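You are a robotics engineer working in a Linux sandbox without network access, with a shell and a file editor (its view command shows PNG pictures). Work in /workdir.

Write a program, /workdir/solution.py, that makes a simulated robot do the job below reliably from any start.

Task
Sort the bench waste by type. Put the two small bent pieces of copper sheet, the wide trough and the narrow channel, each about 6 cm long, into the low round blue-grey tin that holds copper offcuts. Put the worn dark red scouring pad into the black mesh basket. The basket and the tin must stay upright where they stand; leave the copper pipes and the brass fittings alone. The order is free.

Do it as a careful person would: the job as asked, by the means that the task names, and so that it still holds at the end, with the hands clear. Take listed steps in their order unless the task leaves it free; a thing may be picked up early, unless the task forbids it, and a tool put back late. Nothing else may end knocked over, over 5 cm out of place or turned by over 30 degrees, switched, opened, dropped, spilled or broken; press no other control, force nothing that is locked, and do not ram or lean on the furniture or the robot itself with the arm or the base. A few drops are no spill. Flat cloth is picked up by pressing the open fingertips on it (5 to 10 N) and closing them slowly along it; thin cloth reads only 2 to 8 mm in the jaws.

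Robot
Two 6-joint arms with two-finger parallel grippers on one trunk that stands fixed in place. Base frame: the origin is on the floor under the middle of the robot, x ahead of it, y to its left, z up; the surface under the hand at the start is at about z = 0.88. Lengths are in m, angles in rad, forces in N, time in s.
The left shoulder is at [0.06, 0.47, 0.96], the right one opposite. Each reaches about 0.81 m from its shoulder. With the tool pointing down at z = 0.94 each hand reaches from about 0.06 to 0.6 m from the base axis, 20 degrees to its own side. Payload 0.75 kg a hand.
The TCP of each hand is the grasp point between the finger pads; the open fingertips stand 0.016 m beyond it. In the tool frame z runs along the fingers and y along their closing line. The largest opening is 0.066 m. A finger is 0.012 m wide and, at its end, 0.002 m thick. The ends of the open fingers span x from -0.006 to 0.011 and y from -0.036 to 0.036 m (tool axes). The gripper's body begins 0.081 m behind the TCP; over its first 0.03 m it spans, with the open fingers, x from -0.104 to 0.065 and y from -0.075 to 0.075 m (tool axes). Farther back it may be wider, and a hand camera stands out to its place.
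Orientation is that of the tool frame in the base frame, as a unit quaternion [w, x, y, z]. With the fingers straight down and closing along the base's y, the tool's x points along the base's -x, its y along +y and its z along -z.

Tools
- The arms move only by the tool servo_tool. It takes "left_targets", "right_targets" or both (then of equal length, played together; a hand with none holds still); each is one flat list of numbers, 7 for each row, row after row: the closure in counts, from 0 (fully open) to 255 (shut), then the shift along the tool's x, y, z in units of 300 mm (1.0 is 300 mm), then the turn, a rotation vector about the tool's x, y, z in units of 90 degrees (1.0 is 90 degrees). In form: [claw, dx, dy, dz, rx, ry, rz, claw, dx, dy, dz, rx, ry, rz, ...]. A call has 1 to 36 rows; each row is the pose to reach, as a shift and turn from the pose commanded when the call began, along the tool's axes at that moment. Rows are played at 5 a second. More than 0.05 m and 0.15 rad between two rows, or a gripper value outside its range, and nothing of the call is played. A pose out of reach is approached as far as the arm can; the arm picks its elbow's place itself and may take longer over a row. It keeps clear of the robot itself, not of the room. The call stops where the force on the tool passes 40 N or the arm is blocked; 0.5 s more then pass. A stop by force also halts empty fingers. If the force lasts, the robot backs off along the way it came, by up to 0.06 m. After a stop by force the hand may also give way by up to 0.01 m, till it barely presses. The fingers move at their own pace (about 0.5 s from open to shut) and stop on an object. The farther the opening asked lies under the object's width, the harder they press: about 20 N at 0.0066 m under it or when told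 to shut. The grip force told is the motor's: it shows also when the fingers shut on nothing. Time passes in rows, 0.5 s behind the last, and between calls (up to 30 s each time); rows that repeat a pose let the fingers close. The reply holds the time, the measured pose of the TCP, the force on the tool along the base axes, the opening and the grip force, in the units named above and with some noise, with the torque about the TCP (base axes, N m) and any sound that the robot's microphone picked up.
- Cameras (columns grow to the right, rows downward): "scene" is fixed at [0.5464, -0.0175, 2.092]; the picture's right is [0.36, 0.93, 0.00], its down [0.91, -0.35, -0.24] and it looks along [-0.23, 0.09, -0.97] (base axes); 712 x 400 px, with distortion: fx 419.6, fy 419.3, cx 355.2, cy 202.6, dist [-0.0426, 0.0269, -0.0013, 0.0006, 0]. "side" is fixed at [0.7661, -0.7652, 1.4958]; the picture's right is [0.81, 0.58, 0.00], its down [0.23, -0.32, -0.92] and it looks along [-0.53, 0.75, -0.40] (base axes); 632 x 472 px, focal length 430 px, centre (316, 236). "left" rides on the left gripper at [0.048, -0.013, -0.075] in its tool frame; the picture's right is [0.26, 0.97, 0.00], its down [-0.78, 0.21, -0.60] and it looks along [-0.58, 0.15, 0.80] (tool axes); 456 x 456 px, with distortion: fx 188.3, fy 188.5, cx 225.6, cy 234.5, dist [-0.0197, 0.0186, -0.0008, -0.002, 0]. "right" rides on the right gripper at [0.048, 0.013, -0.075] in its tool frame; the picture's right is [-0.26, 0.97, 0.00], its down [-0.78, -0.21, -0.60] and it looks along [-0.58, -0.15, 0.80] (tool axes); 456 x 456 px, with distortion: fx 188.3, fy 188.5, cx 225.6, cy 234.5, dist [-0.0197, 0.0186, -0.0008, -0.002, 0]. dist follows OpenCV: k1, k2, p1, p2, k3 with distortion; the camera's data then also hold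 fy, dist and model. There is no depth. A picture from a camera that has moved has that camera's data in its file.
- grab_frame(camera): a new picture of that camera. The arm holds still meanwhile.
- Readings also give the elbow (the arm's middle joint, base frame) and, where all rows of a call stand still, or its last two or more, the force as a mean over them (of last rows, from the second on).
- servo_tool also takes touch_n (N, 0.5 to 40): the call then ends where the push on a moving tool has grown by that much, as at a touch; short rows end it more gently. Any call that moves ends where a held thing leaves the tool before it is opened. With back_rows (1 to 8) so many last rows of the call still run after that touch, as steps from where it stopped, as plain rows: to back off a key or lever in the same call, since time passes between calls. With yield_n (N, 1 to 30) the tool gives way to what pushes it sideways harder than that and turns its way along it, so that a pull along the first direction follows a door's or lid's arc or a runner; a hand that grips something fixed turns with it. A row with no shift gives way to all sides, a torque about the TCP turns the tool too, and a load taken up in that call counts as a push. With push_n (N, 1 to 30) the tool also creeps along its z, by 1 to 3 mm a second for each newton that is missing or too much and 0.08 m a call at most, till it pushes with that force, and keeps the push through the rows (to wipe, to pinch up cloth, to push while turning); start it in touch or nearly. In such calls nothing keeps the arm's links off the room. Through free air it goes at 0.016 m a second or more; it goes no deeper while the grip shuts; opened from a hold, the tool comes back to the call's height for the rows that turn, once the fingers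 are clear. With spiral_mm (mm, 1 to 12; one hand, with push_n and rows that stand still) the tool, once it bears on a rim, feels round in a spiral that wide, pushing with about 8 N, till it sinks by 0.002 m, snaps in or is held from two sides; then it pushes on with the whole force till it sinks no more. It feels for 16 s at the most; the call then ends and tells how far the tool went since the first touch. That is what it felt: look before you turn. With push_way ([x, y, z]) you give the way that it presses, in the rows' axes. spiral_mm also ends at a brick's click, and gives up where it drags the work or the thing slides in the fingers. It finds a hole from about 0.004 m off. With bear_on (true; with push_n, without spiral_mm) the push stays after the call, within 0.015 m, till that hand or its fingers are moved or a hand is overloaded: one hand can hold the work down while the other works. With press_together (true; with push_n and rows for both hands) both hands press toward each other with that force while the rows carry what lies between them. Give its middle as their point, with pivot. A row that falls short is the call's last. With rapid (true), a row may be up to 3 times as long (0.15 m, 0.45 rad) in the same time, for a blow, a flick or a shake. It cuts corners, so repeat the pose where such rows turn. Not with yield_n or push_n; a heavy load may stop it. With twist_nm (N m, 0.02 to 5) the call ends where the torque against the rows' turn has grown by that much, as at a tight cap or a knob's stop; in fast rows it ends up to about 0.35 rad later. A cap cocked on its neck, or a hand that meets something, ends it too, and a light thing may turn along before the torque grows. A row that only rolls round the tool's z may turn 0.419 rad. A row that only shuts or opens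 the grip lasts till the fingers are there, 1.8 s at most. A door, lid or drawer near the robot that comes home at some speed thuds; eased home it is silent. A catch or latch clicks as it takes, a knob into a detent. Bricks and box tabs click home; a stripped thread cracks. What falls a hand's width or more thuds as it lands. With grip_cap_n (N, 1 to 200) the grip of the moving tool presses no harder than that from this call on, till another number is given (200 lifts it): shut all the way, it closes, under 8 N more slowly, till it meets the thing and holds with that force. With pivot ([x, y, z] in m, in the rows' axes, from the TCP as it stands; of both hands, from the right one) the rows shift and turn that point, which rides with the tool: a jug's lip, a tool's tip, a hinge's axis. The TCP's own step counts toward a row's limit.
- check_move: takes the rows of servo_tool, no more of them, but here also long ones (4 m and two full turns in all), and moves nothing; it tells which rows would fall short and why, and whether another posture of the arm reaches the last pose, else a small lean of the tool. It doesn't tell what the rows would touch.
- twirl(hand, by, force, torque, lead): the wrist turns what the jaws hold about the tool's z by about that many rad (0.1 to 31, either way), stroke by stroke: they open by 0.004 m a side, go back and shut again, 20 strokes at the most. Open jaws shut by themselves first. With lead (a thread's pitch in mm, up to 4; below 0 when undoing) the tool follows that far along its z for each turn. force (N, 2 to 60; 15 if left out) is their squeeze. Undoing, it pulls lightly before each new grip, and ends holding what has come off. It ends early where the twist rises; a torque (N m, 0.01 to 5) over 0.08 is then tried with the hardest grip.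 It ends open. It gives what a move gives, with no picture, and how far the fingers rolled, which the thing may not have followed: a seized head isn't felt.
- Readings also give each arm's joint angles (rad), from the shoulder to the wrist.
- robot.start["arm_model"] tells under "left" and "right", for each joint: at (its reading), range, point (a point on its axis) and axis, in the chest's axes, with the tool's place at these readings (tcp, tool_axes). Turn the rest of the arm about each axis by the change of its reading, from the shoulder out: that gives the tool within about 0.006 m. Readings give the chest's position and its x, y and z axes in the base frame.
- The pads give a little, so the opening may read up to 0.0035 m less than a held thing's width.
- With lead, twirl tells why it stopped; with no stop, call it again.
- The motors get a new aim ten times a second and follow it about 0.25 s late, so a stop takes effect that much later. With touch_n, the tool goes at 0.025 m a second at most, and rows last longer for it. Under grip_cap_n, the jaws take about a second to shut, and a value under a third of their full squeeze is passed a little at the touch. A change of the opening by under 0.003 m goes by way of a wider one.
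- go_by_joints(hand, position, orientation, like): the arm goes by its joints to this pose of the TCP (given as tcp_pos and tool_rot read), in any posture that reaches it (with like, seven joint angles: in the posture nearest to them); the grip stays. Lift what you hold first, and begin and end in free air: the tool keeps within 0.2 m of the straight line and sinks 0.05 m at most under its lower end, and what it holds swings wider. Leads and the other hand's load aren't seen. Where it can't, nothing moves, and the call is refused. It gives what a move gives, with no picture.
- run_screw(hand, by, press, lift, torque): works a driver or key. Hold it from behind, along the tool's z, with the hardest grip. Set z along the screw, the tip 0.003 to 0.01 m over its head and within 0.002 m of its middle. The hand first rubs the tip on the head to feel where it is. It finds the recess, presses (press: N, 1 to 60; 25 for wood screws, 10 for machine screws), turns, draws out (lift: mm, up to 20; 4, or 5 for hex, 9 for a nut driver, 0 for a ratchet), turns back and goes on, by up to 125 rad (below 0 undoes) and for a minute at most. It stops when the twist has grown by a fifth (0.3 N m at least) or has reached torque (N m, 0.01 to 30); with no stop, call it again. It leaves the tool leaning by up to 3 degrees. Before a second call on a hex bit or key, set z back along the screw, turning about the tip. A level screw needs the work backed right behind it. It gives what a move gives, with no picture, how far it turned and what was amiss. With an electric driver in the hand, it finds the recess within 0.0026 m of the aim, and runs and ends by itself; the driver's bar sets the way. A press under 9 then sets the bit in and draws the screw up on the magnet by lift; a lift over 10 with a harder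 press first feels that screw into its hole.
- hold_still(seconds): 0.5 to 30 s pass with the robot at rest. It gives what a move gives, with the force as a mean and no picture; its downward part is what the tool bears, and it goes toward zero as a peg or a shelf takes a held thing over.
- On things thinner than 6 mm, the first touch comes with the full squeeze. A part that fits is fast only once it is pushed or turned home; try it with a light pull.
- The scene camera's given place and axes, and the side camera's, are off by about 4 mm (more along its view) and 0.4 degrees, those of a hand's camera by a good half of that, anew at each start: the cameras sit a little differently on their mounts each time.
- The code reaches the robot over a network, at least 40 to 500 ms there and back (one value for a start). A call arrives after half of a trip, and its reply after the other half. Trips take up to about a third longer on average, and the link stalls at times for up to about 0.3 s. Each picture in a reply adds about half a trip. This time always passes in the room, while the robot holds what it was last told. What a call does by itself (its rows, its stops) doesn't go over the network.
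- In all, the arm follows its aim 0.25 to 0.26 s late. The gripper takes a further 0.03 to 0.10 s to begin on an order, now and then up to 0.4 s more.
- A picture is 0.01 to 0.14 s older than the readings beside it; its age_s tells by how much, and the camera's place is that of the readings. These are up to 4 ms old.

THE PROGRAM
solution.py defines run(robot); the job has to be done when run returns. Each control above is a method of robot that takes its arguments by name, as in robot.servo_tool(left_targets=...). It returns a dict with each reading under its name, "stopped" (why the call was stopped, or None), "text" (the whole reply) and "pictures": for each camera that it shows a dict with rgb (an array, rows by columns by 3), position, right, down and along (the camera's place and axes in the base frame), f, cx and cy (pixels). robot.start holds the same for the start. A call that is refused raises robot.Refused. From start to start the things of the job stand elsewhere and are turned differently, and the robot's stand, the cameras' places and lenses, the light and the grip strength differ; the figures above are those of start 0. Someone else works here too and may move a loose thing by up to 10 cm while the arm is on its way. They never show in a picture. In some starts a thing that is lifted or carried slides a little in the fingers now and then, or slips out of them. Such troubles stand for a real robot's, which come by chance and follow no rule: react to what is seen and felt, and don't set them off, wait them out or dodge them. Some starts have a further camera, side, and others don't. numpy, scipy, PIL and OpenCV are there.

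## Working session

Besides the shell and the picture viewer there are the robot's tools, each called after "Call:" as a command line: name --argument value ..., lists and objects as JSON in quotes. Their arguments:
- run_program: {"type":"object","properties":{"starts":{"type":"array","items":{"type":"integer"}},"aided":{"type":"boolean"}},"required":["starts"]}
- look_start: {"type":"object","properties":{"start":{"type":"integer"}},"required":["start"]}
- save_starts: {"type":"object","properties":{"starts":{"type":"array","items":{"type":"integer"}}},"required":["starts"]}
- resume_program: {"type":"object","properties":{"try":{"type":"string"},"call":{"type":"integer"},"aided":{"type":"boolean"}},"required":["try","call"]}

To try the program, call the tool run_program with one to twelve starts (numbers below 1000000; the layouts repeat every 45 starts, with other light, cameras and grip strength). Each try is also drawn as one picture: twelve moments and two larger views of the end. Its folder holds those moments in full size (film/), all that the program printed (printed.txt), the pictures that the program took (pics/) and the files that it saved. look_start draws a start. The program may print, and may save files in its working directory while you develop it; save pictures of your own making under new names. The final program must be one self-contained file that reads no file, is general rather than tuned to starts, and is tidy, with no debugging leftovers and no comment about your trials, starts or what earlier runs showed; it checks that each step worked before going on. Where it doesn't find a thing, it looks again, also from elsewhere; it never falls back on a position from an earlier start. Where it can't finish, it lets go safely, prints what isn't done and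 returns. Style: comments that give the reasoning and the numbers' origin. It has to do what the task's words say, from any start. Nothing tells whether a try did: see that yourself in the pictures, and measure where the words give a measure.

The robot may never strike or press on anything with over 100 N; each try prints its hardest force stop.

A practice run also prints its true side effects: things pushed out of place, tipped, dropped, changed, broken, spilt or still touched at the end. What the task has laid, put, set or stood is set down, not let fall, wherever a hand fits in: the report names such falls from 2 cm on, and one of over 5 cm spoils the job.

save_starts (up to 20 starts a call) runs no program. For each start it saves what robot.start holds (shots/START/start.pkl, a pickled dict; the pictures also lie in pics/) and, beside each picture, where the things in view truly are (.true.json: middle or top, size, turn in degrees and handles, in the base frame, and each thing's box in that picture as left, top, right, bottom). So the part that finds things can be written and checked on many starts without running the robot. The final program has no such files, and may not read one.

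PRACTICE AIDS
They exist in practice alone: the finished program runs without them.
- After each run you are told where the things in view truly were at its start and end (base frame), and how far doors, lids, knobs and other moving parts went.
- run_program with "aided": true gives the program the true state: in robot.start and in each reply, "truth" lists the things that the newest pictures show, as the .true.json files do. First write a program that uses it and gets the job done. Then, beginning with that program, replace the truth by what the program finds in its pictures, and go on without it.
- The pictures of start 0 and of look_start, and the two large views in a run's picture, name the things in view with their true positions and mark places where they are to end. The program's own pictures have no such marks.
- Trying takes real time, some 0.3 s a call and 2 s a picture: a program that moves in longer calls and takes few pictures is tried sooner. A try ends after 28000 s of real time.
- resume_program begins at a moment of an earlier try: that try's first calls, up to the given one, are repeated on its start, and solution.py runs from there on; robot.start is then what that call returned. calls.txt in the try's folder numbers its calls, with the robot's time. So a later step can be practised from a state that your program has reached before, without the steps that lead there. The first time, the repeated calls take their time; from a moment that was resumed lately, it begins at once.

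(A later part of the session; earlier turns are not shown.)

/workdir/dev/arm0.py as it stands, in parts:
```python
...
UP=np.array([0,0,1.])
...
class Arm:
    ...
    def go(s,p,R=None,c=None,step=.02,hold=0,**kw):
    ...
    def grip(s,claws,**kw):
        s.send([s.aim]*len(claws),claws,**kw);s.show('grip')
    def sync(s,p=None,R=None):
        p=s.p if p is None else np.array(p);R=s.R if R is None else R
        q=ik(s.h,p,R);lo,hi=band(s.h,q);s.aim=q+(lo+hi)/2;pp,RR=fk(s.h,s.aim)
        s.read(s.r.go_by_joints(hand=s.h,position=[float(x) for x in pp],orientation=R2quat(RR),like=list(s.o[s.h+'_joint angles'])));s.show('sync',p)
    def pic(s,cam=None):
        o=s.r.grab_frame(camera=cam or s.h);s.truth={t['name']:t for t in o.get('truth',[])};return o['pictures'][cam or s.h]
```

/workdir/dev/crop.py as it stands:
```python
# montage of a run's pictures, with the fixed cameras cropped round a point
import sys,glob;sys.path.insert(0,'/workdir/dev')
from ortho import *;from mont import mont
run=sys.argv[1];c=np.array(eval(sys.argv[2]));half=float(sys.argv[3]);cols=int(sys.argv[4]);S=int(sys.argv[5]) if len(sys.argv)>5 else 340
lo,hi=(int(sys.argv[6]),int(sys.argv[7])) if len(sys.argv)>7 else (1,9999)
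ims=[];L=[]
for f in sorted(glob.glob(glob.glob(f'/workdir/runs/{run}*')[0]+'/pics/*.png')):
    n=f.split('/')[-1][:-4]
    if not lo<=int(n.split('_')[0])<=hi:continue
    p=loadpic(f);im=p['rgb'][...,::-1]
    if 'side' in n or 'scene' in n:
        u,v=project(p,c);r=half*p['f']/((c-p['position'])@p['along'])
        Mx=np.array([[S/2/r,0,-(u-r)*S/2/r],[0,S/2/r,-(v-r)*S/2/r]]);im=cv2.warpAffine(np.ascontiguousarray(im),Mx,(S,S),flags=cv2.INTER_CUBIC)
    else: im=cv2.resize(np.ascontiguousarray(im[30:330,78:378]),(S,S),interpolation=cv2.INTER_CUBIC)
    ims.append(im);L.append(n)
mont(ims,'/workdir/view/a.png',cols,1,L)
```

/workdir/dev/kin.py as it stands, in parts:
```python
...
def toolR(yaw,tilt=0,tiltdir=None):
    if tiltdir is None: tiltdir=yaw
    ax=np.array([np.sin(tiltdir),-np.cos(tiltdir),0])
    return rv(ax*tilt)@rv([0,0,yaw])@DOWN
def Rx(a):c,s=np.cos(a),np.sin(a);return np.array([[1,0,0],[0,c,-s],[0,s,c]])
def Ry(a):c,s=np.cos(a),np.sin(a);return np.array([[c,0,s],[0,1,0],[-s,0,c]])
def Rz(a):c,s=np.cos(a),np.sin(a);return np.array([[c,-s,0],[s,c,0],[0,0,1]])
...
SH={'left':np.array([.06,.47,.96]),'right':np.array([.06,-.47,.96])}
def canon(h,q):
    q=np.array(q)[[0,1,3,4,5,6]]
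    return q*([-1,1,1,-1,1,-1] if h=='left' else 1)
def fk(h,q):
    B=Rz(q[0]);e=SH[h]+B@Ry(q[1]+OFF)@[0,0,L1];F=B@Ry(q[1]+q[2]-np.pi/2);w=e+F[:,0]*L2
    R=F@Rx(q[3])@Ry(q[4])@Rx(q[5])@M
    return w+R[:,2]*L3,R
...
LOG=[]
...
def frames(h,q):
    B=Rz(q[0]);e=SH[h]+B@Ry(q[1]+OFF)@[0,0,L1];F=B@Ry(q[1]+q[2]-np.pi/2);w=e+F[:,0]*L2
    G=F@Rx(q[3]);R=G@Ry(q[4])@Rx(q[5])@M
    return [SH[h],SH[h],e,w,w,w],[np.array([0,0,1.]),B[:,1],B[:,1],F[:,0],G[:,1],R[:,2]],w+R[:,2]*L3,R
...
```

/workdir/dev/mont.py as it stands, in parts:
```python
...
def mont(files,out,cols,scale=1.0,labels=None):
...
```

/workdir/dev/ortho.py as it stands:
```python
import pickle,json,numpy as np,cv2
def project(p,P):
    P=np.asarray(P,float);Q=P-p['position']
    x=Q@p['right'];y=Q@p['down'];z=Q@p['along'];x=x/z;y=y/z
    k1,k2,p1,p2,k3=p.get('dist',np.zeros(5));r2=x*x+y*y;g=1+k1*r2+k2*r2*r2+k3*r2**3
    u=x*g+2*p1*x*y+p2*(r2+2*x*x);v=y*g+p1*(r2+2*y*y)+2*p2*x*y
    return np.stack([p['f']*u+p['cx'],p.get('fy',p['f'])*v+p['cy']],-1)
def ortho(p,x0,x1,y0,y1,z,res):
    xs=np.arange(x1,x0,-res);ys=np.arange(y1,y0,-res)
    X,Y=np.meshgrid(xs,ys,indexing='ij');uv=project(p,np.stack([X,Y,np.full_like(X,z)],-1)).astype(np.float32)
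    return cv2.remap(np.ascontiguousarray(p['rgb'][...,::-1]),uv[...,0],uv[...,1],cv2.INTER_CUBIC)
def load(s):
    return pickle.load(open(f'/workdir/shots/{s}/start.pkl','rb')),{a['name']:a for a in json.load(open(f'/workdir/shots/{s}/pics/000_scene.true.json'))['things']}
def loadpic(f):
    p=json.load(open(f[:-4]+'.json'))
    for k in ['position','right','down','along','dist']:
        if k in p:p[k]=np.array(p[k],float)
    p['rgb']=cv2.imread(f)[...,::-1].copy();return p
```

Call:
run_program --starts '[0]' --aided true

```text
start 0: the program ran to its end; ended at 28 s after 16 calls; force stops 0; side effects: none; picture: runs/006_start0/film.png
truly, at the start (base frame, m): copper trough middle [0.504, -0.043, 0.884], turned 49.0 degrees; scrap tin middle [0.371, -0.274, 0.903], turned 46.0 degrees; copper channel middle [0.572, -0.168, 0.884], turned 166.0 degrees; scouring pad middle [0.332, -0.093, 0.886]; waste paper basket middle [0.42, 0.159, 1.025], turned -6.0 degrees; wire brush middle [0.26, 0.52, 0.9], turned -88.0 degrees; copper boiler plate middle [0.499, 0.46, 0.883], turned -90.0 degrees; pipe offcut middle [0.383, -0.285, 0.887], turned 46.0 degrees; pipe offcut middle [0.371, -0.273, 0.887], turned 46.0 degrees; pipe offcut middle [0.359, -0.262, 0.887], turned 46.0 degrees; union nut on the gauge pipe middle [0.483, -0.306, 0.886], turned -89.0 degrees; steel cab side middle [0.497, 0.63, 0.881], turned -90.0 degrees; pressure gauge middle [0.552, -0.317, 0.89], turned -89.0 degrees; bent copper pipe middle [0.56, -0.383, 0.887], turned -90.0 degrees; thick copper pipe middle [0.544, -0.295, 0.887], turned -90.0 degrees; timer dial middle [0.621, 0.486, 0.918], turned to 0.0 degrees (shut 0.0, open 120.0)
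truly, at the end (base frame, m): copper trough middle [0.504, -0.043, 0.884], turned 49.0 degrees; scrap tin middle [0.371, -0.274, 0.903], turned 46.0 degrees; copper channel middle [0.572, -0.168, 0.884], turned 166.0 degrees; scouring pad middle [0.335, -0.094, 0.886]; waste paper basket middle [0.42, 0.159, 1.025], turned -6.0 degrees; pipe offcut middle [0.359, -0.262, 0.887], turned 46.0 degrees; pipe offcut middle [0.371, -0.273, 0.887], turned 46.0 degrees; pipe offcut middle [0.383, -0.285, 0.887], turned 46.0 degrees; wire brush middle [0.26, 0.52, 0.9], turned -88.0 degrees; union nut on the gauge pipe middle [0.483, -0.306, 0.886], turned -89.0 degrees; pressure gauge middle [0.552, -0.317, 0.89], turned -89.0 degrees; thick copper pipe middle [0.544, -0.295, 0.887], turned -90.0 degrees; thin copper pipe middle [0.57, -0.301, 0.882], turned -90.0 degrees; copper boiler plate middle [0.499, 0.46, 0.883], turned -90.0 degrees; valve adjuster middle [0.656, -0.17, 0.909], turned to 0.0 degrees (shut -180.0, open 180.0); safety valve middle [0.656, -0.17, 0.894], turned -90.0 degrees
truly, parts that move: timer dial turns from 0 (shut) to 120 (open) degrees: 0 at the start, 0 to 0 on the way, 0 at the end; valve adjuster turns from -180 (shut) to 180 (open) degrees: 0 at the start, 0 to 0 on the way, 0 at the end
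  5.0 r go [ 0.3216 -0.1128  0.9685] [-0.6  3.2  2.5] lead [ -4   2 -13   1  -2 -13] F [-8.0, -12.0, -2.9] g 0.0659 0.1 
  6.5 r go [ 0.3207 -0.1162  0.9267] [-1.5 -0.2  0.7] lead [-7  3  3  6 -8 -5] F [-0.1, 1.9, 5.9] g 0.0659 0.1 
  7.5 r go [ 0.3213 -0.117   0.9172] [-0.9 -1.   1.2] lead [-6  6 -1  7 -5 -3] F [0.2, 1.5, 5.8] g 0.0659 0.1 
 10.4 r grip [ 0.3221 -0.1164  0.9035]  lead [ -5  -9 -26   6  42  -2] F [0.7, 1.9, 9.5] g 0.0659 0.1 
0.003, -0.335, 0.0, 1.585, 0.002, 1.901, -0.003]
left_elbow: [0.0158, 0.471, 1.2643]
right_tcp_pos: [0.3221, -0.1164, 0.9035]
right_tool_rot: [0.006, -0.551, 0.835, 0.002]
right_ft_force: [0.7, 1.9, 9.5]
right_mean force: [0.39, 2.1, 7.58]
right_ft_torque: [-0.3, 0.24, 0.08]
right_finger_gap: 0.0659
right_grip_force: 0.1
right_joint angles: [0.934, 0.36, 0.0, 1.611, 0.0, 1.159, -0.234]
right_elbow: [0.1559, -0.3399, 1.2199]
right joints allow a turn about the tool's z of: [3.142, -2.793]
chest position: [0.0, -0.0001, 0.96]
chest axes: [[1.0, 0.0, 0.0001], [0.0, 1.0, 0.0], [-0.0001, 0.0, 1.0]]
{'name': 'scouring pad', 'centre': [0.332, -0.093, 0.886], 'corners': [[0.383, -0.06, 0.886], [0.319, -0.034, 0.886], [0.282, -0.125, 0.886], [0.346, -0.151, 0.886]], 'top_z': 0.893}
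 20.4 r grip [ 0.3227 -0.1158  0.9028]  lead [ -4  -8 -30   4  52  -2] F [-0.8, -0.9, 12.2] g 0.0031 2.8 
{'name': 'scouring pad', 'centre': [0.332, -0.093, 0.89], 'corners': [[0.382, -0.059, 0.892], [0.317, -0.035, 0.89], [0.286, -0.126, 0.893], [0.345, -0.149, 0.89]], 'top_z': 0.902}
 23.0 r go [ 0.3236 -0.1158  0.9276] [  0.9   0.  -95.2] lead [  -2  -79 -274    3  334   -2] F [0.9, 1.6, 5.7] g 0.0 15.8 stopped in row 4 (right hand): the held thing left the tool; the commanded pose is now the measured one
{'name': 'scouring pad', 'centre': [0.335, -0.094, 0.886], 'corners': [[0.383, -0.059, 0.886], [0.319, -0.037, 0.886], [0.287, -0.13, 0.886], [0.352, -0.152, 0.886]], 'top_z': 0.892}
 25.0 r sync [ 0.3239 -0.1158  0.9266] [ 0.3  0.  -1. ] lead [  2 -21  -4  -4   0   4] F [4.3, 5.9, 1.7] g 0.0 15.5 
 26.8 r go [ 0.3237 -0.1163  1.022 ] [-0.2 -0.5 -4.6] lead [  1 -34 -28  -1  16   3] F [0.9, 1.1, -7.6] g 0.0 16.3 
{'name': 'scouring pad', 'centre': [0.335, -0.094, 0.886], 'corners': [[0.383, -0.059, 0.886], [0.319, -0.037, 0.886], [0.287, -0.13, 0.886], [0.352, -0.152, 0.886]], 'top_z': 0.892}
```

```bash
cd /workdir; python3 dev/crop.py 006 "[0.332,-0.093,0.9]" 0.09 4 340
```

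```text
(no output)
```

View /workdir/view/a.png

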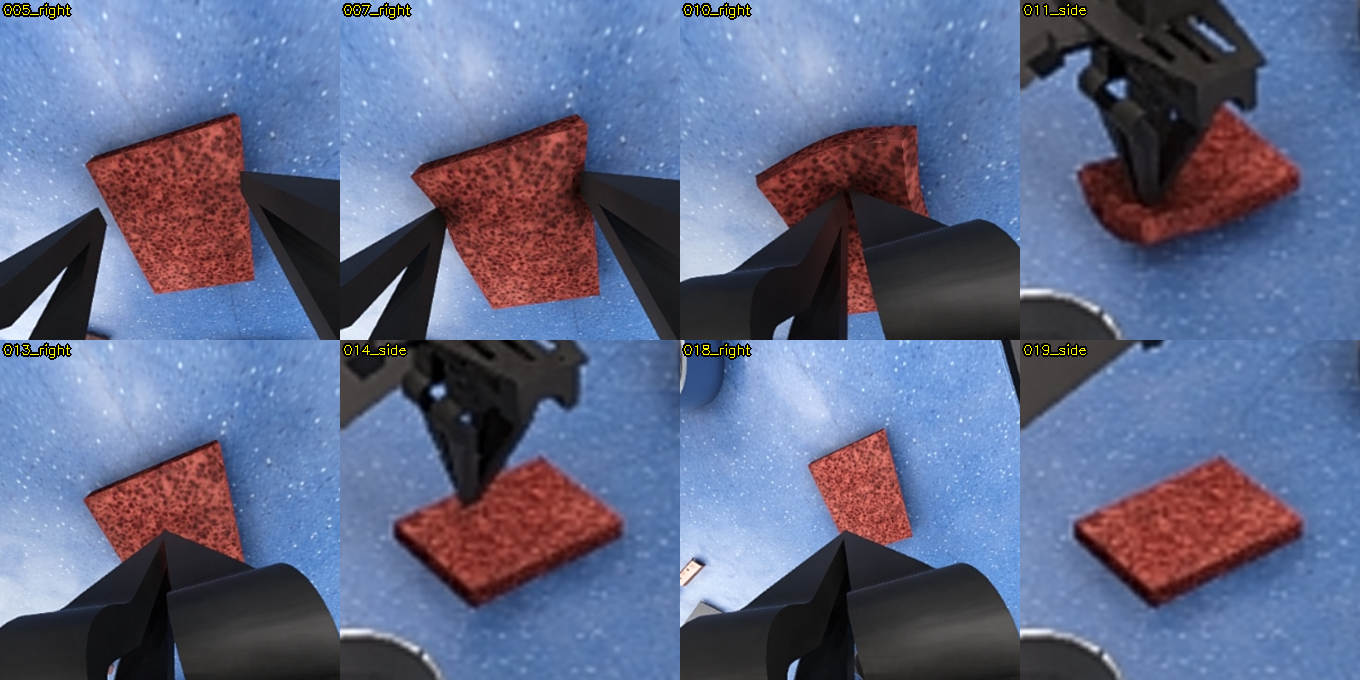

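```bash
cd /workdir; cat >> dev/arm0.py <<'E'
import cv2
from ortho import project,ortho
TIP=np.array([.0025,0,.016])
def see_pad(a,c):
    p=a.pic();res=.001;im=ortho(p,c[0]-.1,c[0]+.1,c[1]-.1,c[1]+.1,.890,res).astype(int)
    m=((im[...,2]-im[...,0]>12)&(im[...,2]>1.35*im[...,1])).astype(np.uint8)
    m=cv2.morphologyEx(m,cv2.MORPH_CLOSE,np.ones((5,5)));m=cv2.morphologyEx(m,cv2.MORPH_OPEN,np.ones((5,5)))
    k=max(cv2.findContours(m,0,1)[0],key=cv2.contourArea);B=cv2.boxPoints(cv2.minAreaRect(k))
    C=np.c_[c[0]+.1-B[:,1]*res,c[1]+.1-B[:,0]*res,np.full(4,.886)]
    e,f=sorted([C[1]-C[0],C[2]-C[1]],key=np.linalg.norm)[::-1]
    print('  pad seen',C.mean(0).round(4),np.linalg.norm(e).round(4),np.linalg.norm(f).round(4))
    e=e/np.linalg.norm(e)
    if e@(c-SH[a.h])<0:e=-e
    return C.mean(0),e
def claw(g): return int(np.clip(round(255*(1-g/.066)),0,255))
def resync(a):
    if a.o['stopped']: a.aim=a.q.copy()
E
cat > solution.py <<'E'
import sys
sys.path.insert(0,'/workdir/dev')
from arm0 import *
def attempt(a,name,u,v,ang,gap,push,roll=0):
    print('==',name);a.v=False
    c=np.array(a.truth['scouring pad']['centre']);c[2]=.886
    a.go(c+[0.02,0.02,.11],toolR(.9),c=0);c,e=see_pad(a,c);f=np.cross(UP,e)
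    R=toolR(np.arctan2(e[1],e[0])+ang)@Rx(roll);g=c+u*e+v*f;g[2]=.88;g=g-R@TIP
    a.go(g+[0,0,.05],R,c=claw(gap));a.go(g+[0,0,.03],R);a.go(g+[0,0,.018],R);a.v=True
    a.grip([claw(gap)]*8,push_n=push);a.pic()
    a.grip([int(x) for x in np.linspace(claw(gap),255,8)]+[255]*2,push_n=push);a.pic();a.pic('side')
    a.aim=a.q.copy();a.go(a.p+[0,0,.07],R,step=.01);resync(a);a.pic('side');print(a.truth['scouring pad'])
    a.v=False;a.sync();a.go(g+[0,0,.02],R);resync(a);a.grip([0,0]);a.go(g+[0,0,.08],R);a.pic()
def run(robot):
    a=Arm(robot,'right');a.truth={t['name']:t for t in robot.start['truth']}
    k=.022/2**.5
    attempt(a,'corner',-.05+k,-.035+k,np.pi/4,.066,3)
    attempt(a,'edge wide',0,-.008,0,.066,10)
    attempt(a,'edge mid',0,-.022,0,.04,10)
    pickle.dump(LOG,open('log.pkl','wb'))
E
```

```text
(no output)
```

Call:
run_program --starts '[0]' --aided true

```text
start 0: the program ran to its end; ended at 80 s after 51 calls; force stops 0; side effects: none; picture: runs/007_start0/film.png
truly, at the start (base frame, m): copper trough middle [0.504, -0.043, 0.884], turned 49.0 degrees; scrap tin middle [0.371, -0.274, 0.903], turned 46.0 degrees; copper channel middle [0.572, -0.168, 0.884], turned 166.0 degrees; scouring pad middle [0.332, -0.093, 0.886]; waste paper basket middle [0.42, 0.159, 1.025], turned -6.0 degrees; wire brush middle [0.26, 0.52, 0.9], turned -88.0 degrees; copper boiler plate middle [0.499, 0.46, 0.883], turned -90.0 degrees; pipe offcut middle [0.383, -0.285, 0.887], turned 46.0 degrees; pipe offcut middle [0.371, -0.273, 0.887], turned 46.0 degrees; pipe offcut middle [0.359, -0.262, 0.887], turned 46.0 degrees; union nut on the gauge pipe middle [0.483, -0.306, 0.886], turned -89.0 degrees; steel cab side middle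 [0.497, 0.63, 0.881], turned -90.0 degrees; pressure gauge middle [0.552, -0.317, 0.89], turned -89.0 degrees; bent copper pipe middle [0.56, -0.383, 0.887], turned -90.0 degrees; thick copper pipe middle [0.544, -0.295, 0.887], turned -90.0 degrees; timer dial middle [0.621, 0.486, 0.918], turned to 0.0 degrees (shut 0.0, open 120.0)
truly, at the end (base frame, m): copper trough middle [0.504, -0.043, 0.884], turned 49.0 degrees; scrap tin middle [0.371, -0.274, 0.903], turned 46.0 degrees; copper channel middle [0.572, -0.168, 0.884], turned 166.0 degrees; scouring pad middle [0.292, -0.088, 0.886]; waste paper basket middle [0.42, 0.159, 1.025], turned -6.0 degrees; pipe offcut middle [0.359, -0.262, 0.887], turned 46.0 degrees; pipe offcut middle [0.371, -0.273, 0.887], turned 46.0 degrees; pipe offcut middle [0.383, -0.285, 0.887], turned 46.0 degrees; wire brush middle [0.26, 0.52, 0.9], turned -88.0 degrees; union nut on the gauge pipe middle [0.483, -0.306, 0.886], turned -89.0 degrees; thin copper pipe middle [0.57, -0.301, 0.882], turned -90.0 degrees; thick copper pipe middle [0.544, -0.295, 0.887], turned -90.0 degrees; pressure gauge middle [0.552, -0.317, 0.89], turned -89.0 degrees; copper boiler plate middle [0.499, 0.46, 0.883], turned -90.0 degrees; tread plate middle [0.651, -0.057, 0.883], turned -90.0 degrees; valve adjuster middle [0.656, -0.17, 0.909], turned to 0.0 degrees (shut -180.0, open 180.0)
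truly, parts that move: timer dial turns from 0 (shut) to 120 (open) degrees: 0 at the start, 0 to 0 on the way, 0 at the end; valve adjuster turns from -180 (shut) to 180 (open) degrees: 0 at the start, 0 to 0 on the way, 0 at the end
== corner
  pad seen [ 0.3253 -0.0926  0.886 ] 0.1044 0.0723
 13.5 r grip [ 0.3313 -0.1305  0.9046]  lead [  4 -10 -15   1  22   8] F [2.0, 1.9, 6.2] g 0.0659 0.1 
 18.1 r grip [ 0.3326 -0.1296  0.8977]  lead [  1 -18 -27  11  52   2] F [-3.2, -4.3, 0.5] g 0.0199 2.2 stopped in row 6 (right hand): the held thing left the tool; the commanded pose is now the measured one
 21.3 r go [ 0.3327 -0.1285  0.9735] [0.1 1.1 5.8] lead [ -3 -20 -17   3  14  -1] F [1.1, 1.0, -8.3] g 0.0057 12.6 
{'name': 'scouring pad', 'centre': [0.334, -0.092, 0.964], 'corners': [[0.37, -0.082, 0.93], [0.331, -0.034, 0.959], [0.305, -0.114, 0.951], [0.345, -0.15, 0.977]], 'top_z': 0.987}
== edge wide
  pad seen [ 0.3224 -0.0911  0.886 ] 0.1047 0.0724
 38.5 r grip [ 0.3313 -0.0893  0.9022]  lead [  1 -13 -19  -6  40  11] F [1.3, 3.4, 14.4] g 0.0659 0.0 
 42.9 r grip [ 0.3302 -0.0882  0.9028]  lead [ -4 -13 -17  -1  39  -1] F [2.2, 5.3, 15.4] g 0.0087 16.0 
 46.3 r go [ 0.3318 -0.0913  0.9662] [ 1.6 -3.1 -6.6] lead [  6 -47 -25   1   9   5] F [0.8, 0.1, -8.0] g 0.0039 6.2 
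{'name': 'scouring pad', 'centre': [0.313, -0.09, 0.933], 'corners': [[0.361, -0.056, 0.943], [0.303, -0.035, 0.914], [0.266, -0.125, 0.923], [0.324, -0.145, 0.954]], 'top_z': 0.963}
== edge mid
  pad seen [ 0.2971 -0.0883  0.886 ] 0.1047 0.0724
 61.1 r grip [ 0.3195 -0.091   0.9027]  lead [ -5 -12 -17   2  38  -6] F [-0.8, 1.5, 13.2] g 0.0398 0.1 
 69.7 r grip [ 0.3181 -0.09    0.9022]  lead [ -8 -12 -19  -3  41  -2] F [-0.7, 3.1, 14.9] g 0.0086 9.4 
 72.9 r go [ 0.3201 -0.092   0.964 ] [ 2.  -2.  -8.2] lead [  6 -53 -20   1   8   0] F [1.6, 1.3, -7.7] g 0.0053 3.9 
{'name': 'scouring pad', 'centre': [0.302, -0.091, 0.931], 'corners': [[0.347, -0.054, 0.941], [0.289, -0.037, 0.909], [0.257, -0.129, 0.921], [0.315, -0.145, 0.952]], 'top_z': 0.961}
```

```bash
cd /workdir; python3 dev/crop.py 007 "[0.332,-0.093,0.92]" 0.1 6 250
```

```text
(no output)
```

View /workdir/view/a.png

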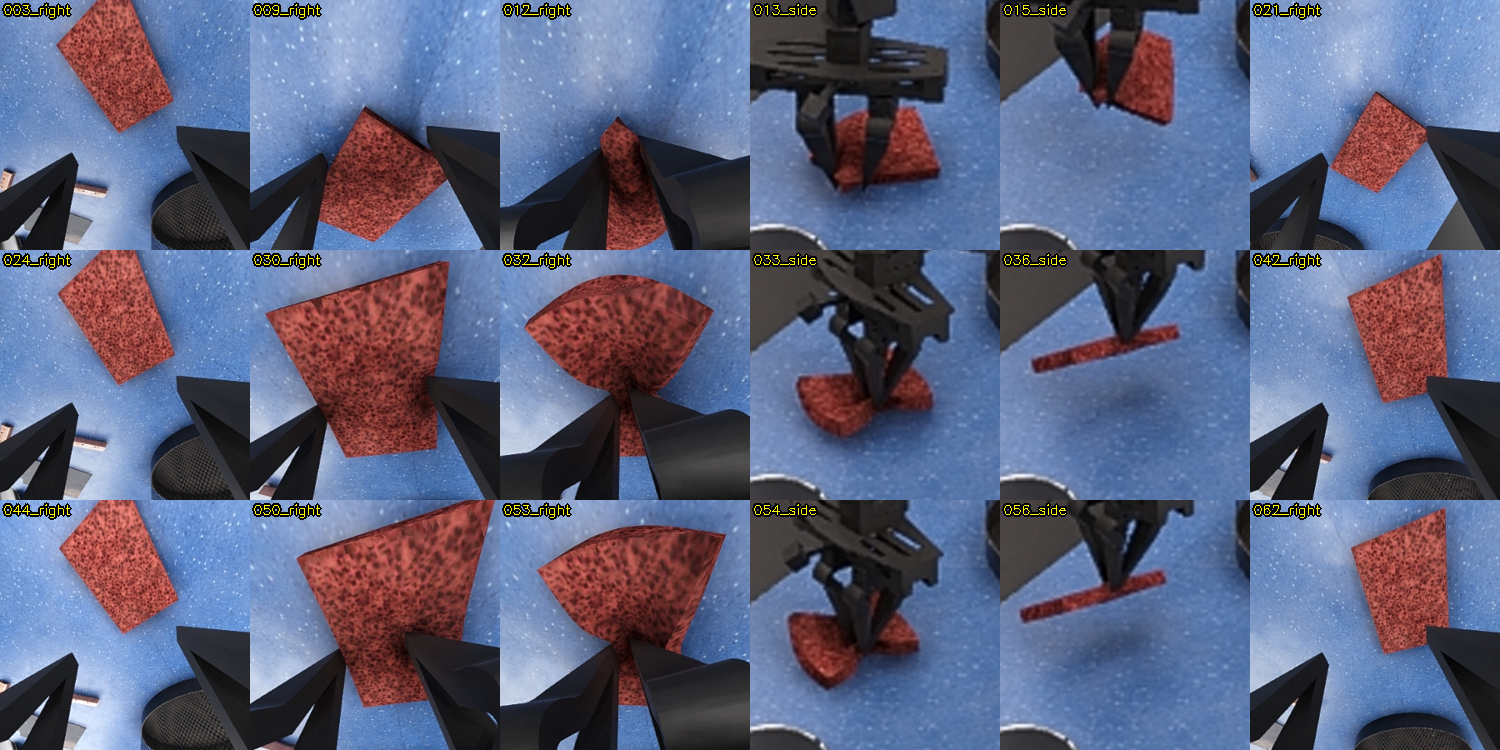

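```bash
cd /workdir; cat > dev/body.py <<'E'
from kin import *
# boxes: (frame, lo, hi)
BOX=[('U',(-.012,-.012,.05),(.012,.012,.27)),('U',(-.02,-.04,.26),(.08,.04,.32)),
('F',(-.02,-.045,-.02),(.06,.045,.02)),('F',(.06,-.012,-.012),(.19,.012,.012)),('F',(.18,-.02,-.02),(.2,.02,.02)),
('G',(.2,-.025,-.02),(.315,.025,.02)),
('T',(-.02,-.03,-.21),(.02,.03,-.11)),('T',(-.025,-.075,-.111),(.025,.075,-.081)),('T',(-.104,-.021,-.125),(-.06,.021,-.081)),('T',(.04,0,-.095),(.065,.026,-.07))]
def linkframes(h,q):
    B=Rz(q[0]);U=B@Ry(q[1]);e=SH[h]+U@[.05955,0,.3];F=B@Ry(q[1]+q[2]-np.pi/2);G=F@Rx(q[3]);p,R=fk(h,q)
    return {'U':(SH[h],U),'F':(e,F),'G':(e,G),'T':(p,R)}
E
python3 - <<'E'
import sys;sys.path.insert(0,'dev')
from body import *;from ortho import *;from mont import mont
import itertools
L=pickle.load(open('runs/005_start3/log.pkl','rb'))
ims=[]
for k,f in [(0,'002'),(5,'013')]:
    q=canon('right',L[k][3]['right_joint angles']);p=loadpic(f'runs/005_start3/pics/{f}_side.png');S=3
    im=cv2.resize(np.clip((p['rgb'][...,::-1]/255.)**.6*255,0,255).astype(np.uint8),None,fx=S,fy=S,interpolation=cv2.INTER_CUBIC);Fr=linkframes('right',q)
    for fr,lo,hi in BOX:
        o,R=Fr[fr];P=np.array(list(itertools.product(*zip(lo,hi))))@R.T+o
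        cv2.polylines(im,[cv2.convexHull(((project(p,P)+.5)*S).astype(np.int32))],True,(0,255,0),1)
    ims.append(im[570:1150,330:1400] if k==0 else im[700:1220,600:1670])
mont(ims,'view/a.png',1,1)
E
```

```text
(no output)
```

View /workdir/view/a.png

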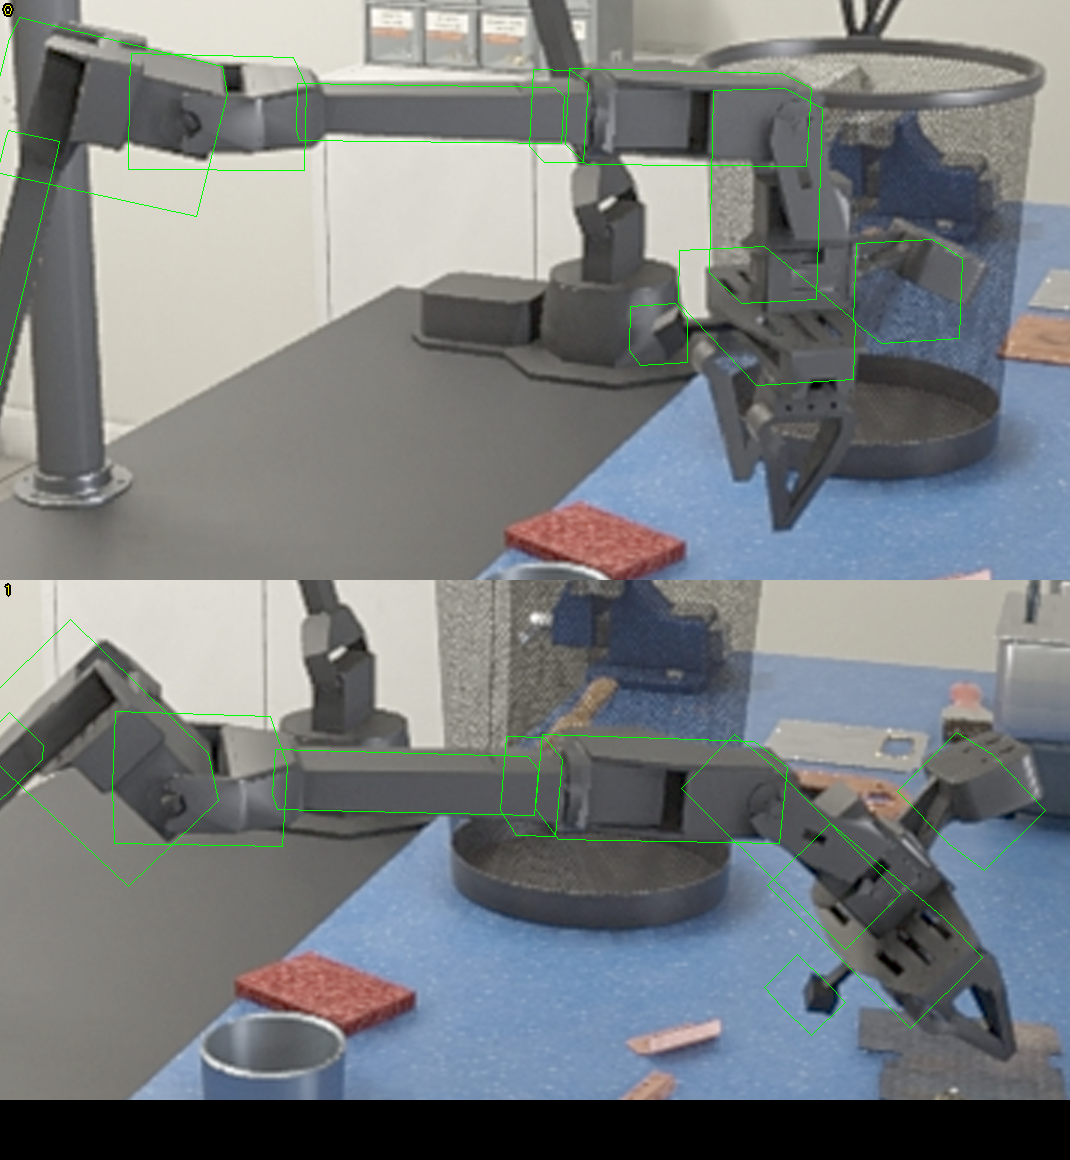

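```bash
cd /workdir; python3 - <<'E'
import sys;sys.path.insert(0,'dev')
from body import *
import itertools
from scipy.optimize import minimize
h='left'
def pts(q):
    Fr=linkframes(h,q);e,F=Fr['F'];p,R=Fr['T']
    fore=e+np.linspace(0,.3,31)[:,None]*F[:,0]
    T=np.array([(x,y,z) for x in(-.025,.025) for y in(-.075,.075) for z in(-.111,-.081)]+[(x,y,z) for x,z in((-.104,-.115),(-.085,-.14),(-.07,-.095)) for y in(-.021,.021)]+[(.065,-.013,-.085),(.0,0,.016)]+[(x,0,z) for x in(-.025,.025) for z in (-.2,-.18,-.16,-.14)])@R.T+p
    return fore,T
def dist(P,c):
    r=np.hypot(*(P[:,:2]-c).T);z=P[:,2];t=np.clip((z-.88)/.29,0,1)
    return np.hypot(r-(.105+.021*t),np.maximum(z-1.166,0))-.004
for D in [.32,.38,.42,.46,.5,.55]:
    c=SH[h][:2]+[D,0];out=[]
    for roll in [0,np.pi/2,np.pi]:
        def pose(x): R=toolR(roll,x[2],0);return np.array([c[0]+x[0],c[1],x[1]])-.016*R[:,2],R
        def con(x):
            q=ik(h,*pose(x))
            if q is None:return -np.ones(56)
            f,T=pts(q);return np.r_[dist(f,c)-.02-.008,dist(T,c)-.012,(.578-np.linalg.norm(Fr(q)))][:56]
        Fr=lambda q:frames(h,q)[0][3]-SH[h]
        best=None
        for x0 in np.arange(-.08,.081,.01):
          for t in np.radians(np.arange(-40,41,5)):
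            z=1.15
            while con([x0,z-.005,t]).min()>0 and z>.89:z-=.005
            if best is None or z<best[0]-1e-6:best=(z,x0,np.degrees(t))
            if abs(t)<1e-6 and abs(x0)<1e-6:z0=z
        out.append('roll%3.0f z %.3f off %.2f tilt %3.0f (plain %.3f)'%(np.degrees(roll),*best,z0))
    print(D,' | '.join(out))
E
```

```text
0.32 roll  0 z 0.930 off -0.05 tilt -20 (plain 0.990) | roll 90 z 0.885 off -0.08 tilt  35 (plain 0.990) | roll180 z 0.885 off -0.08 tilt  40 (plain 0.990)
0.38 roll  0 z 0.945 off -0.03 tilt -10 (plain 0.990) | roll 90 z 0.885 off -0.08 tilt  35 (plain 0.990) | roll180 z 0.885 off -0.08 tilt  40 (plain 0.990)
0.42 roll  0 z 0.955 off -0.01 tilt   0 (plain 1.150) | roll 90 z 0.885 off -0.08 tilt  35 (plain 1.150) | roll180 z 0.885 off -0.08 tilt  40 (plain 1.150)
0.46 roll  0 z 0.975 off -0.01 tilt  10 (plain 1.150) | roll 90 z 0.885 off -0.08 tilt  35 (plain 1.150) | roll180 z 0.885 off -0.08 tilt  40 (plain 1.150)
0.5 roll  0 z 0.990 off -0.00 tilt  20 (plain 1.150) | roll 90 z 0.885 off -0.08 tilt  35 (plain 1.150) | roll180 z 0.885 off -0.08 tilt  40 (plain 1.150)
0.55 roll  0 z 1.010 off -0.08 tilt  40 (plain 1.150) | roll 90 z 0.885 off -0.08 tilt  35 (plain 1.150) | roll180 z 0.885 off -0.08 tilt  40 (plain 1.150)
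```

```bash
cd /workdir; python3 - <<'E'
import sys;sys.path.insert(0,'dev')
from body import *
h='left'
T0=np.array([(x,y,z) for x in(-.025,.025) for y in(-.075,.075) for z in(-.111,-.081)]+[(x,y,z) for x,z in((-.104,-.115),(-.085,-.14),(-.07,-.095)) for y in(-.021,.021)]+[(.065,-.013,-.085),(.0,0,.016)]+[(x,0,z) for x in(-.022,.022) for z in (-.2,-.18,-.16,-.14)])
def ok(c,x0,z,t,roll,m):
    R=toolR(roll,t,0);p=np.array([c[0]+x0,c[1],z])-.016*R[:,2];q=ik(h,p,R)
    if q is None:return False
    e,F=linkframes(h,q)['F']
    if np.linalg.norm(e+.3*F[:,0]-SH[h])>.578 or q[4]>2.1:return False
    f=e+np.linspace(0,.3,61)[:,None]*F[:,0];T=T0@R.T+p
    r=np.hypot(*(f[:,:2]-c).T)
    if (np.hypot(r-.126,np.maximum(f[:,2]-1.166,0))-.004-.02).min()<m:return False
    r=np.hypot(*(T[:,:2]-c).T);w=.102+.02*np.clip((T[:,2]-.88)/.29,0,1)
    return np.all((w-r>m+.003)|(T[:,2]>1.18))
for m in [.002,.008]:
  for D in [.32,.38,.42,.46,.5,.55]:
    c=SH[h][:2]+[D,0];out=[]
    for roll in [0,np.pi/2,np.pi]:
        best=(9,0,0)
        for x0 in np.arange(-.08,.081,.01):
          for t in np.radians(np.arange(-40,41,5)):
            for z in np.arange(.885,min(1.08,best[0]),.005):
                if ok(c,x0,z,t,roll,m):best=(z,x0,np.degrees(t));break
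        out.append('roll%3.0f z %.3f off %5.2f tilt %3.0f'%(np.degrees(roll),*best))
    print(m,D,' | '.join(out))
E
```

```text
0.002 0.32 roll  0 z 0.910 off -0.04 tilt -20 | roll 90 z 0.910 off -0.03 tilt -15 | roll180 z 0.885 off -0.05 tilt -40
0.002 0.38 roll  0 z 0.930 off -0.02 tilt -10 | roll 90 z 0.930 off  0.01 tilt   0 | roll180 z 0.925 off  0.05 tilt   5
0.002 0.42 roll  0 z 0.945 off -0.00 tilt   0 | roll 90 z 0.945 off  0.02 tilt   5 | roll180 z 0.945 off  0.05 tilt   5
0.002 0.46 roll  0 z 0.960 off  0.03 tilt  10 | roll 90 z 0.960 off  0.03 tilt  10 | roll180 z 0.960 off  0.03 tilt  10
0.002 0.5 roll  0 z 0.970 off -0.00 tilt  10 | roll 90 z 0.970 off -0.00 tilt   5 | roll180 z 0.975 off  0.03 tilt  15
0.002 0.55 roll  0 z 0.980 off -0.02 tilt  10 | roll 90 z 0.985 off -0.00 tilt  10 | roll180 z 1.000 off  0.04 tilt  20
0.008 0.32 roll  0 z 0.930 off -0.04 tilt -15 | roll 90 z 0.970 off -0.00 tilt   0 | roll180 z 0.900 off -0.00 tilt -15
0.008 0.38 roll  0 z 0.945 off -0.02 tilt  -5 | roll 90 z 0.970 off -0.00 tilt   0 | roll180 z 0.935 off  0.02 tilt  -5
0.008 0.42 roll  0 z 0.955 off -0.01 tilt   0 | roll 90 z 0.970 off -0.00 tilt   0 | roll180 z 0.955 off  0.04 tilt   5
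0.008 0.46 roll  0 z 0.970 off  0.02 tilt  10 | roll 90 z 0.970 off -0.00 tilt   0 | roll180 z 0.970 off  0.03 tilt  10
0.008 0.5 roll  0 z 0.975 off -0.02 tilt   5 | roll 90 z 0.985 off  0.02 tilt  10 | roll180 z 0.990 off  0.05 tilt  20
0.008 0.55 roll  0 z 0.990 off -0.01 tilt  15 | roll 90 z 1.010 off  0.05 tilt  25 | roll180 z 1.010 off  0.05 tilt  25
```

```bash
cd /workdir; cat > solution.py <<'E'
import sys
sys.path.insert(0,'/workdir/dev')
from arm0 import *
def run(robot):
    a=Arm(robot,'right');a.truth={t['name']:t for t in robot.start['truth']}
    c=np.array(a.truth['scouring pad']['centre']);c[2]=.886
    a.go(c+[0.02,0.02,.11],toolR(.9),c=0);c,e=see_pad(a,c);f=np.cross(UP,e)
    rad=c-SH['right'];rad[2]=0
    su,sv=max([(1,1),(1,-1),(-1,1),(-1,-1)],key=lambda s:(s[0]*e+s[1]*f)@rad)
    d=(su*e+sv*f)/2**.5;corner=c-su*.051*e-sv*.036*f
    yaw=np.arctan2(d[1],d[0]);R=toolR(yaw,np.radians(45));g=corner+.027*d;g[2]=.88;g=g-R@TIP
    a.go(g+[0,0,.06],R);a.go(g+[0,0,.03],R);a.pic();a.go(g+[0,0,.01],R);a.go(g+[0,0,-.006],R);a.pic()
    a.grip([int(x) for x in np.linspace(20,255,8)]+[255]*2);a.pic();a.pic('side')
    a.go(a.p+[0,0,.07],R,step=.01);resync(a);a.pic('side');print(a.truth['scouring pad'])
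    a.go(a.p+[0,0,.06],toolR(yaw));resync(a);a.pic();a.pic('side');P=a.truth['scouring pad'];print(P)
    low=min(x[2] for x in P['corners'])
    a.go(a.p+[0,0,.886-low]);a.pic('side');print(a.truth['scouring pad'])
    a.grip([200,150,100,100,100]);a.pic('side');print(a.truth['scouring pad'])
    a.go(a.p+[0,0,.06])
E
```

```text
(no output)
```

Call:
run_program --starts '[0]' --aided true

```text
start 0: the program ran to its end; ended at 29 s after 21 calls; force stops 1, the hardest at 40 N; side effects: none; picture: runs/008_start0/film.png
truly, at the start (base frame, m): copper trough middle [0.504, -0.043, 0.884], turned 49.0 degrees; scrap tin middle [0.371, -0.274, 0.903], turned 46.0 degrees; copper channel middle [0.572, -0.168, 0.884], turned 166.0 degrees; scouring pad middle [0.332, -0.093, 0.886]; waste paper basket middle [0.42, 0.159, 1.025], turned -6.0 degrees; wire brush middle [0.26, 0.52, 0.9], turned -88.0 degrees; copper boiler plate middle [0.499, 0.46, 0.883], turned -90.0 degrees; pipe offcut middle [0.383, -0.285, 0.887], turned 46.0 degrees; pipe offcut middle [0.371, -0.273, 0.887], turned 46.0 degrees; pipe offcut middle [0.359, -0.262, 0.887], turned 46.0 degrees; union nut on the gauge pipe middle [0.483, -0.306, 0.886], turned -89.0 degrees; steel cab side middle [0.497, 0.63, 0.881], turned -90.0 degrees; pressure gauge middle [0.552, -0.317, 0.89], turned -89.0 degrees; bent copper pipe middle [0.56, -0.383, 0.887], turned -90.0 degrees; thick copper pipe middle [0.544, -0.295, 0.887], turned -90.0 degrees; timer dial middle [0.621, 0.486, 0.918], turned to 0.0 degrees (shut 0.0, open 120.0)
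truly, at the end (base frame, m): copper trough middle [0.504, -0.043, 0.884], turned 49.0 degrees; scrap tin middle [0.371, -0.274, 0.903], turned 46.0 degrees; copper channel middle [0.572, -0.168, 0.884], turned 166.0 degrees; scouring pad middle [0.281, -0.15, 0.886]; waste paper basket middle [0.42, 0.159, 1.025], turned -6.0 degrees; pipe offcut middle [0.359, -0.262, 0.887], turned 46.0 degrees; pipe offcut middle [0.371, -0.273, 0.887], turned 46.0 degrees; pipe offcut middle [0.383, -0.285, 0.887], turned 46.0 degrees; wire brush middle [0.26, 0.52, 0.9], turned -88.0 degrees; union nut on the gauge pipe middle [0.483, -0.306, 0.886], turned -89.0 degrees; copper boiler plate middle [0.499, 0.46, 0.883], turned -90.0 degrees; pressure gauge middle [0.552, -0.317, 0.89], turned -89.0 degrees; thick copper pipe middle [0.544, -0.295, 0.887], turned -90.0 degrees; thin copper pipe middle [0.57, -0.301, 0.882], turned -90.0 degrees; union nut on the bent pipe middle [0.525, -0.364, 0.885], turned -90.0 degrees; steel cab side middle [0.497, 0.63, 0.881], turned -90.0 degrees
truly, parts that move: timer dial turns from 0 (shut) to 120 (open) degrees: 0 at the start, 0 to 0 on the way, 0 at the end; valve adjuster turns from -180 (shut) to 180 (open) degrees: 0 at the start, 0 to 0 on the way, 0 at the end
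  5.2 r go [ 0.3494 -0.071   0.9984] [-2.6  2.   2.4] lead [ -5   3 -15   1   7 -10] F [-11.1, -16.3, -6.9] g 0.0659 0.1 
  pad seen [ 0.3253 -0.0927  0.886 ] 0.1045 0.0722
  8.4 r go [ 0.2873 -0.1216  0.9499] [-2.8 -0.4 -3.2] lead [  0 -26   2  -6  -4  12] F [4.9, 13.7, -3.7] g 0.0659 0.1 
  9.7 r go [ 0.2874 -0.1219  0.9236] [-2.7 -0.7  0.5] lead [-4  6  0 -3 -4  6] F [-1.8, 2.1, 6.9] g 0.0659 0.0 
 11.4 r go [ 0.2886 -0.1224  0.9041] [-1.5 -1.2  1. ] lead [-2  7  0 -4 -2  8] F [-2.2, 2.3, 6.0] g 0.0659 0.1 
 12.4 r go [ 0.2903 -0.1211  0.8956] [0.2 0.1 8.5] lead [ 1 22  0 -1 -3 18] F [-5.1, -5.5, 17.8] g 0.0659 0.1 
 15.0 r grip [ 0.2952 -0.1263  0.8952]  lead [  9  21  -4  13 -20   7] F [-0.5, 0.4, -1.1] g 0.0391 0.1 stopped in row 4 (right hand): the force on the tool passed its limit at 40 N (the readings are from after the stop); the commanded pose is now the measured one
 18.5 r go [ 0.2996 -0.1298  0.9771] [ 4.4 -3.5 11.9] lead [  2  -2 -12  28 -15 -10] F [0.9, 2.3, -10.3] g 0.0028 19.7 
{'name': 'scouring pad', 'centre': [0.341, -0.104, 0.947], 'corners': [[0.394, -0.097, 0.92], [0.362, -0.05, 0.958], [0.291, -0.117, 0.969], [0.317, -0.158, 0.94]], 'top_z': 0.977}
 21.6 r go [ 0.301  -0.1339  1.0531] [ 1.4 -4.1 16. ] lead [ -6  33 -10  28   2  -8] F [-9.5, -11.3, -7.3] g 0.0028 20.0 
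{'name': 'scouring pad', 'centre': [0.319, -0.137, 0.996], 'corners': [[0.347, -0.147, 0.944], [0.339, -0.086, 0.974], [0.29, -0.134, 1.039], [0.299, -0.185, 1.023]], 'top_z': 1.05}
 24.0 r go [ 0.3016 -0.1357  1.0005] [ 0.6 -1.8  5.4] lead [  0  11  13  20 -19  -1] F [5.3, 8.9, 4.8] g 0.0027 20.0 
{'name': 'scouring pad', 'centre': [0.321, -0.137, 0.942], 'corners': [[0.35, -0.136, 0.897], [0.34, -0.085, 0.922], [0.291, -0.136, 0.985], [0.302, -0.187, 0.968]], 'top_z': 0.996}
 27.0 r grip [ 0.302  -0.1361  0.9983]  lead [ 1 12  4 20 -9 -6] F [5.2, 7.8, 2.3] g 0.0398 0.0 
{'name': 'scouring pad', 'centre': [0.281, -0.15, 0.886], 'corners': [[0.323, -0.107, 0.886], [0.255, -0.096, 0.886], [0.24, -0.193, 0.886], [0.307, -0.205, 0.886]], 'top_z': 0.892}
 29.1 r go [ 0.3004 -0.1382  1.0697] [-1.6 -2.1 11.4] lead [ 2 -5 -5 18 -6 -8] F [1.9, 0.5, -8.0] g 0.0398 0.1
```

```bash
cd /workdir; python3 dev/crop.py 008 "[0.332,-0.093,0.94]" 0.12 5 270
```

```text
(no output)
```

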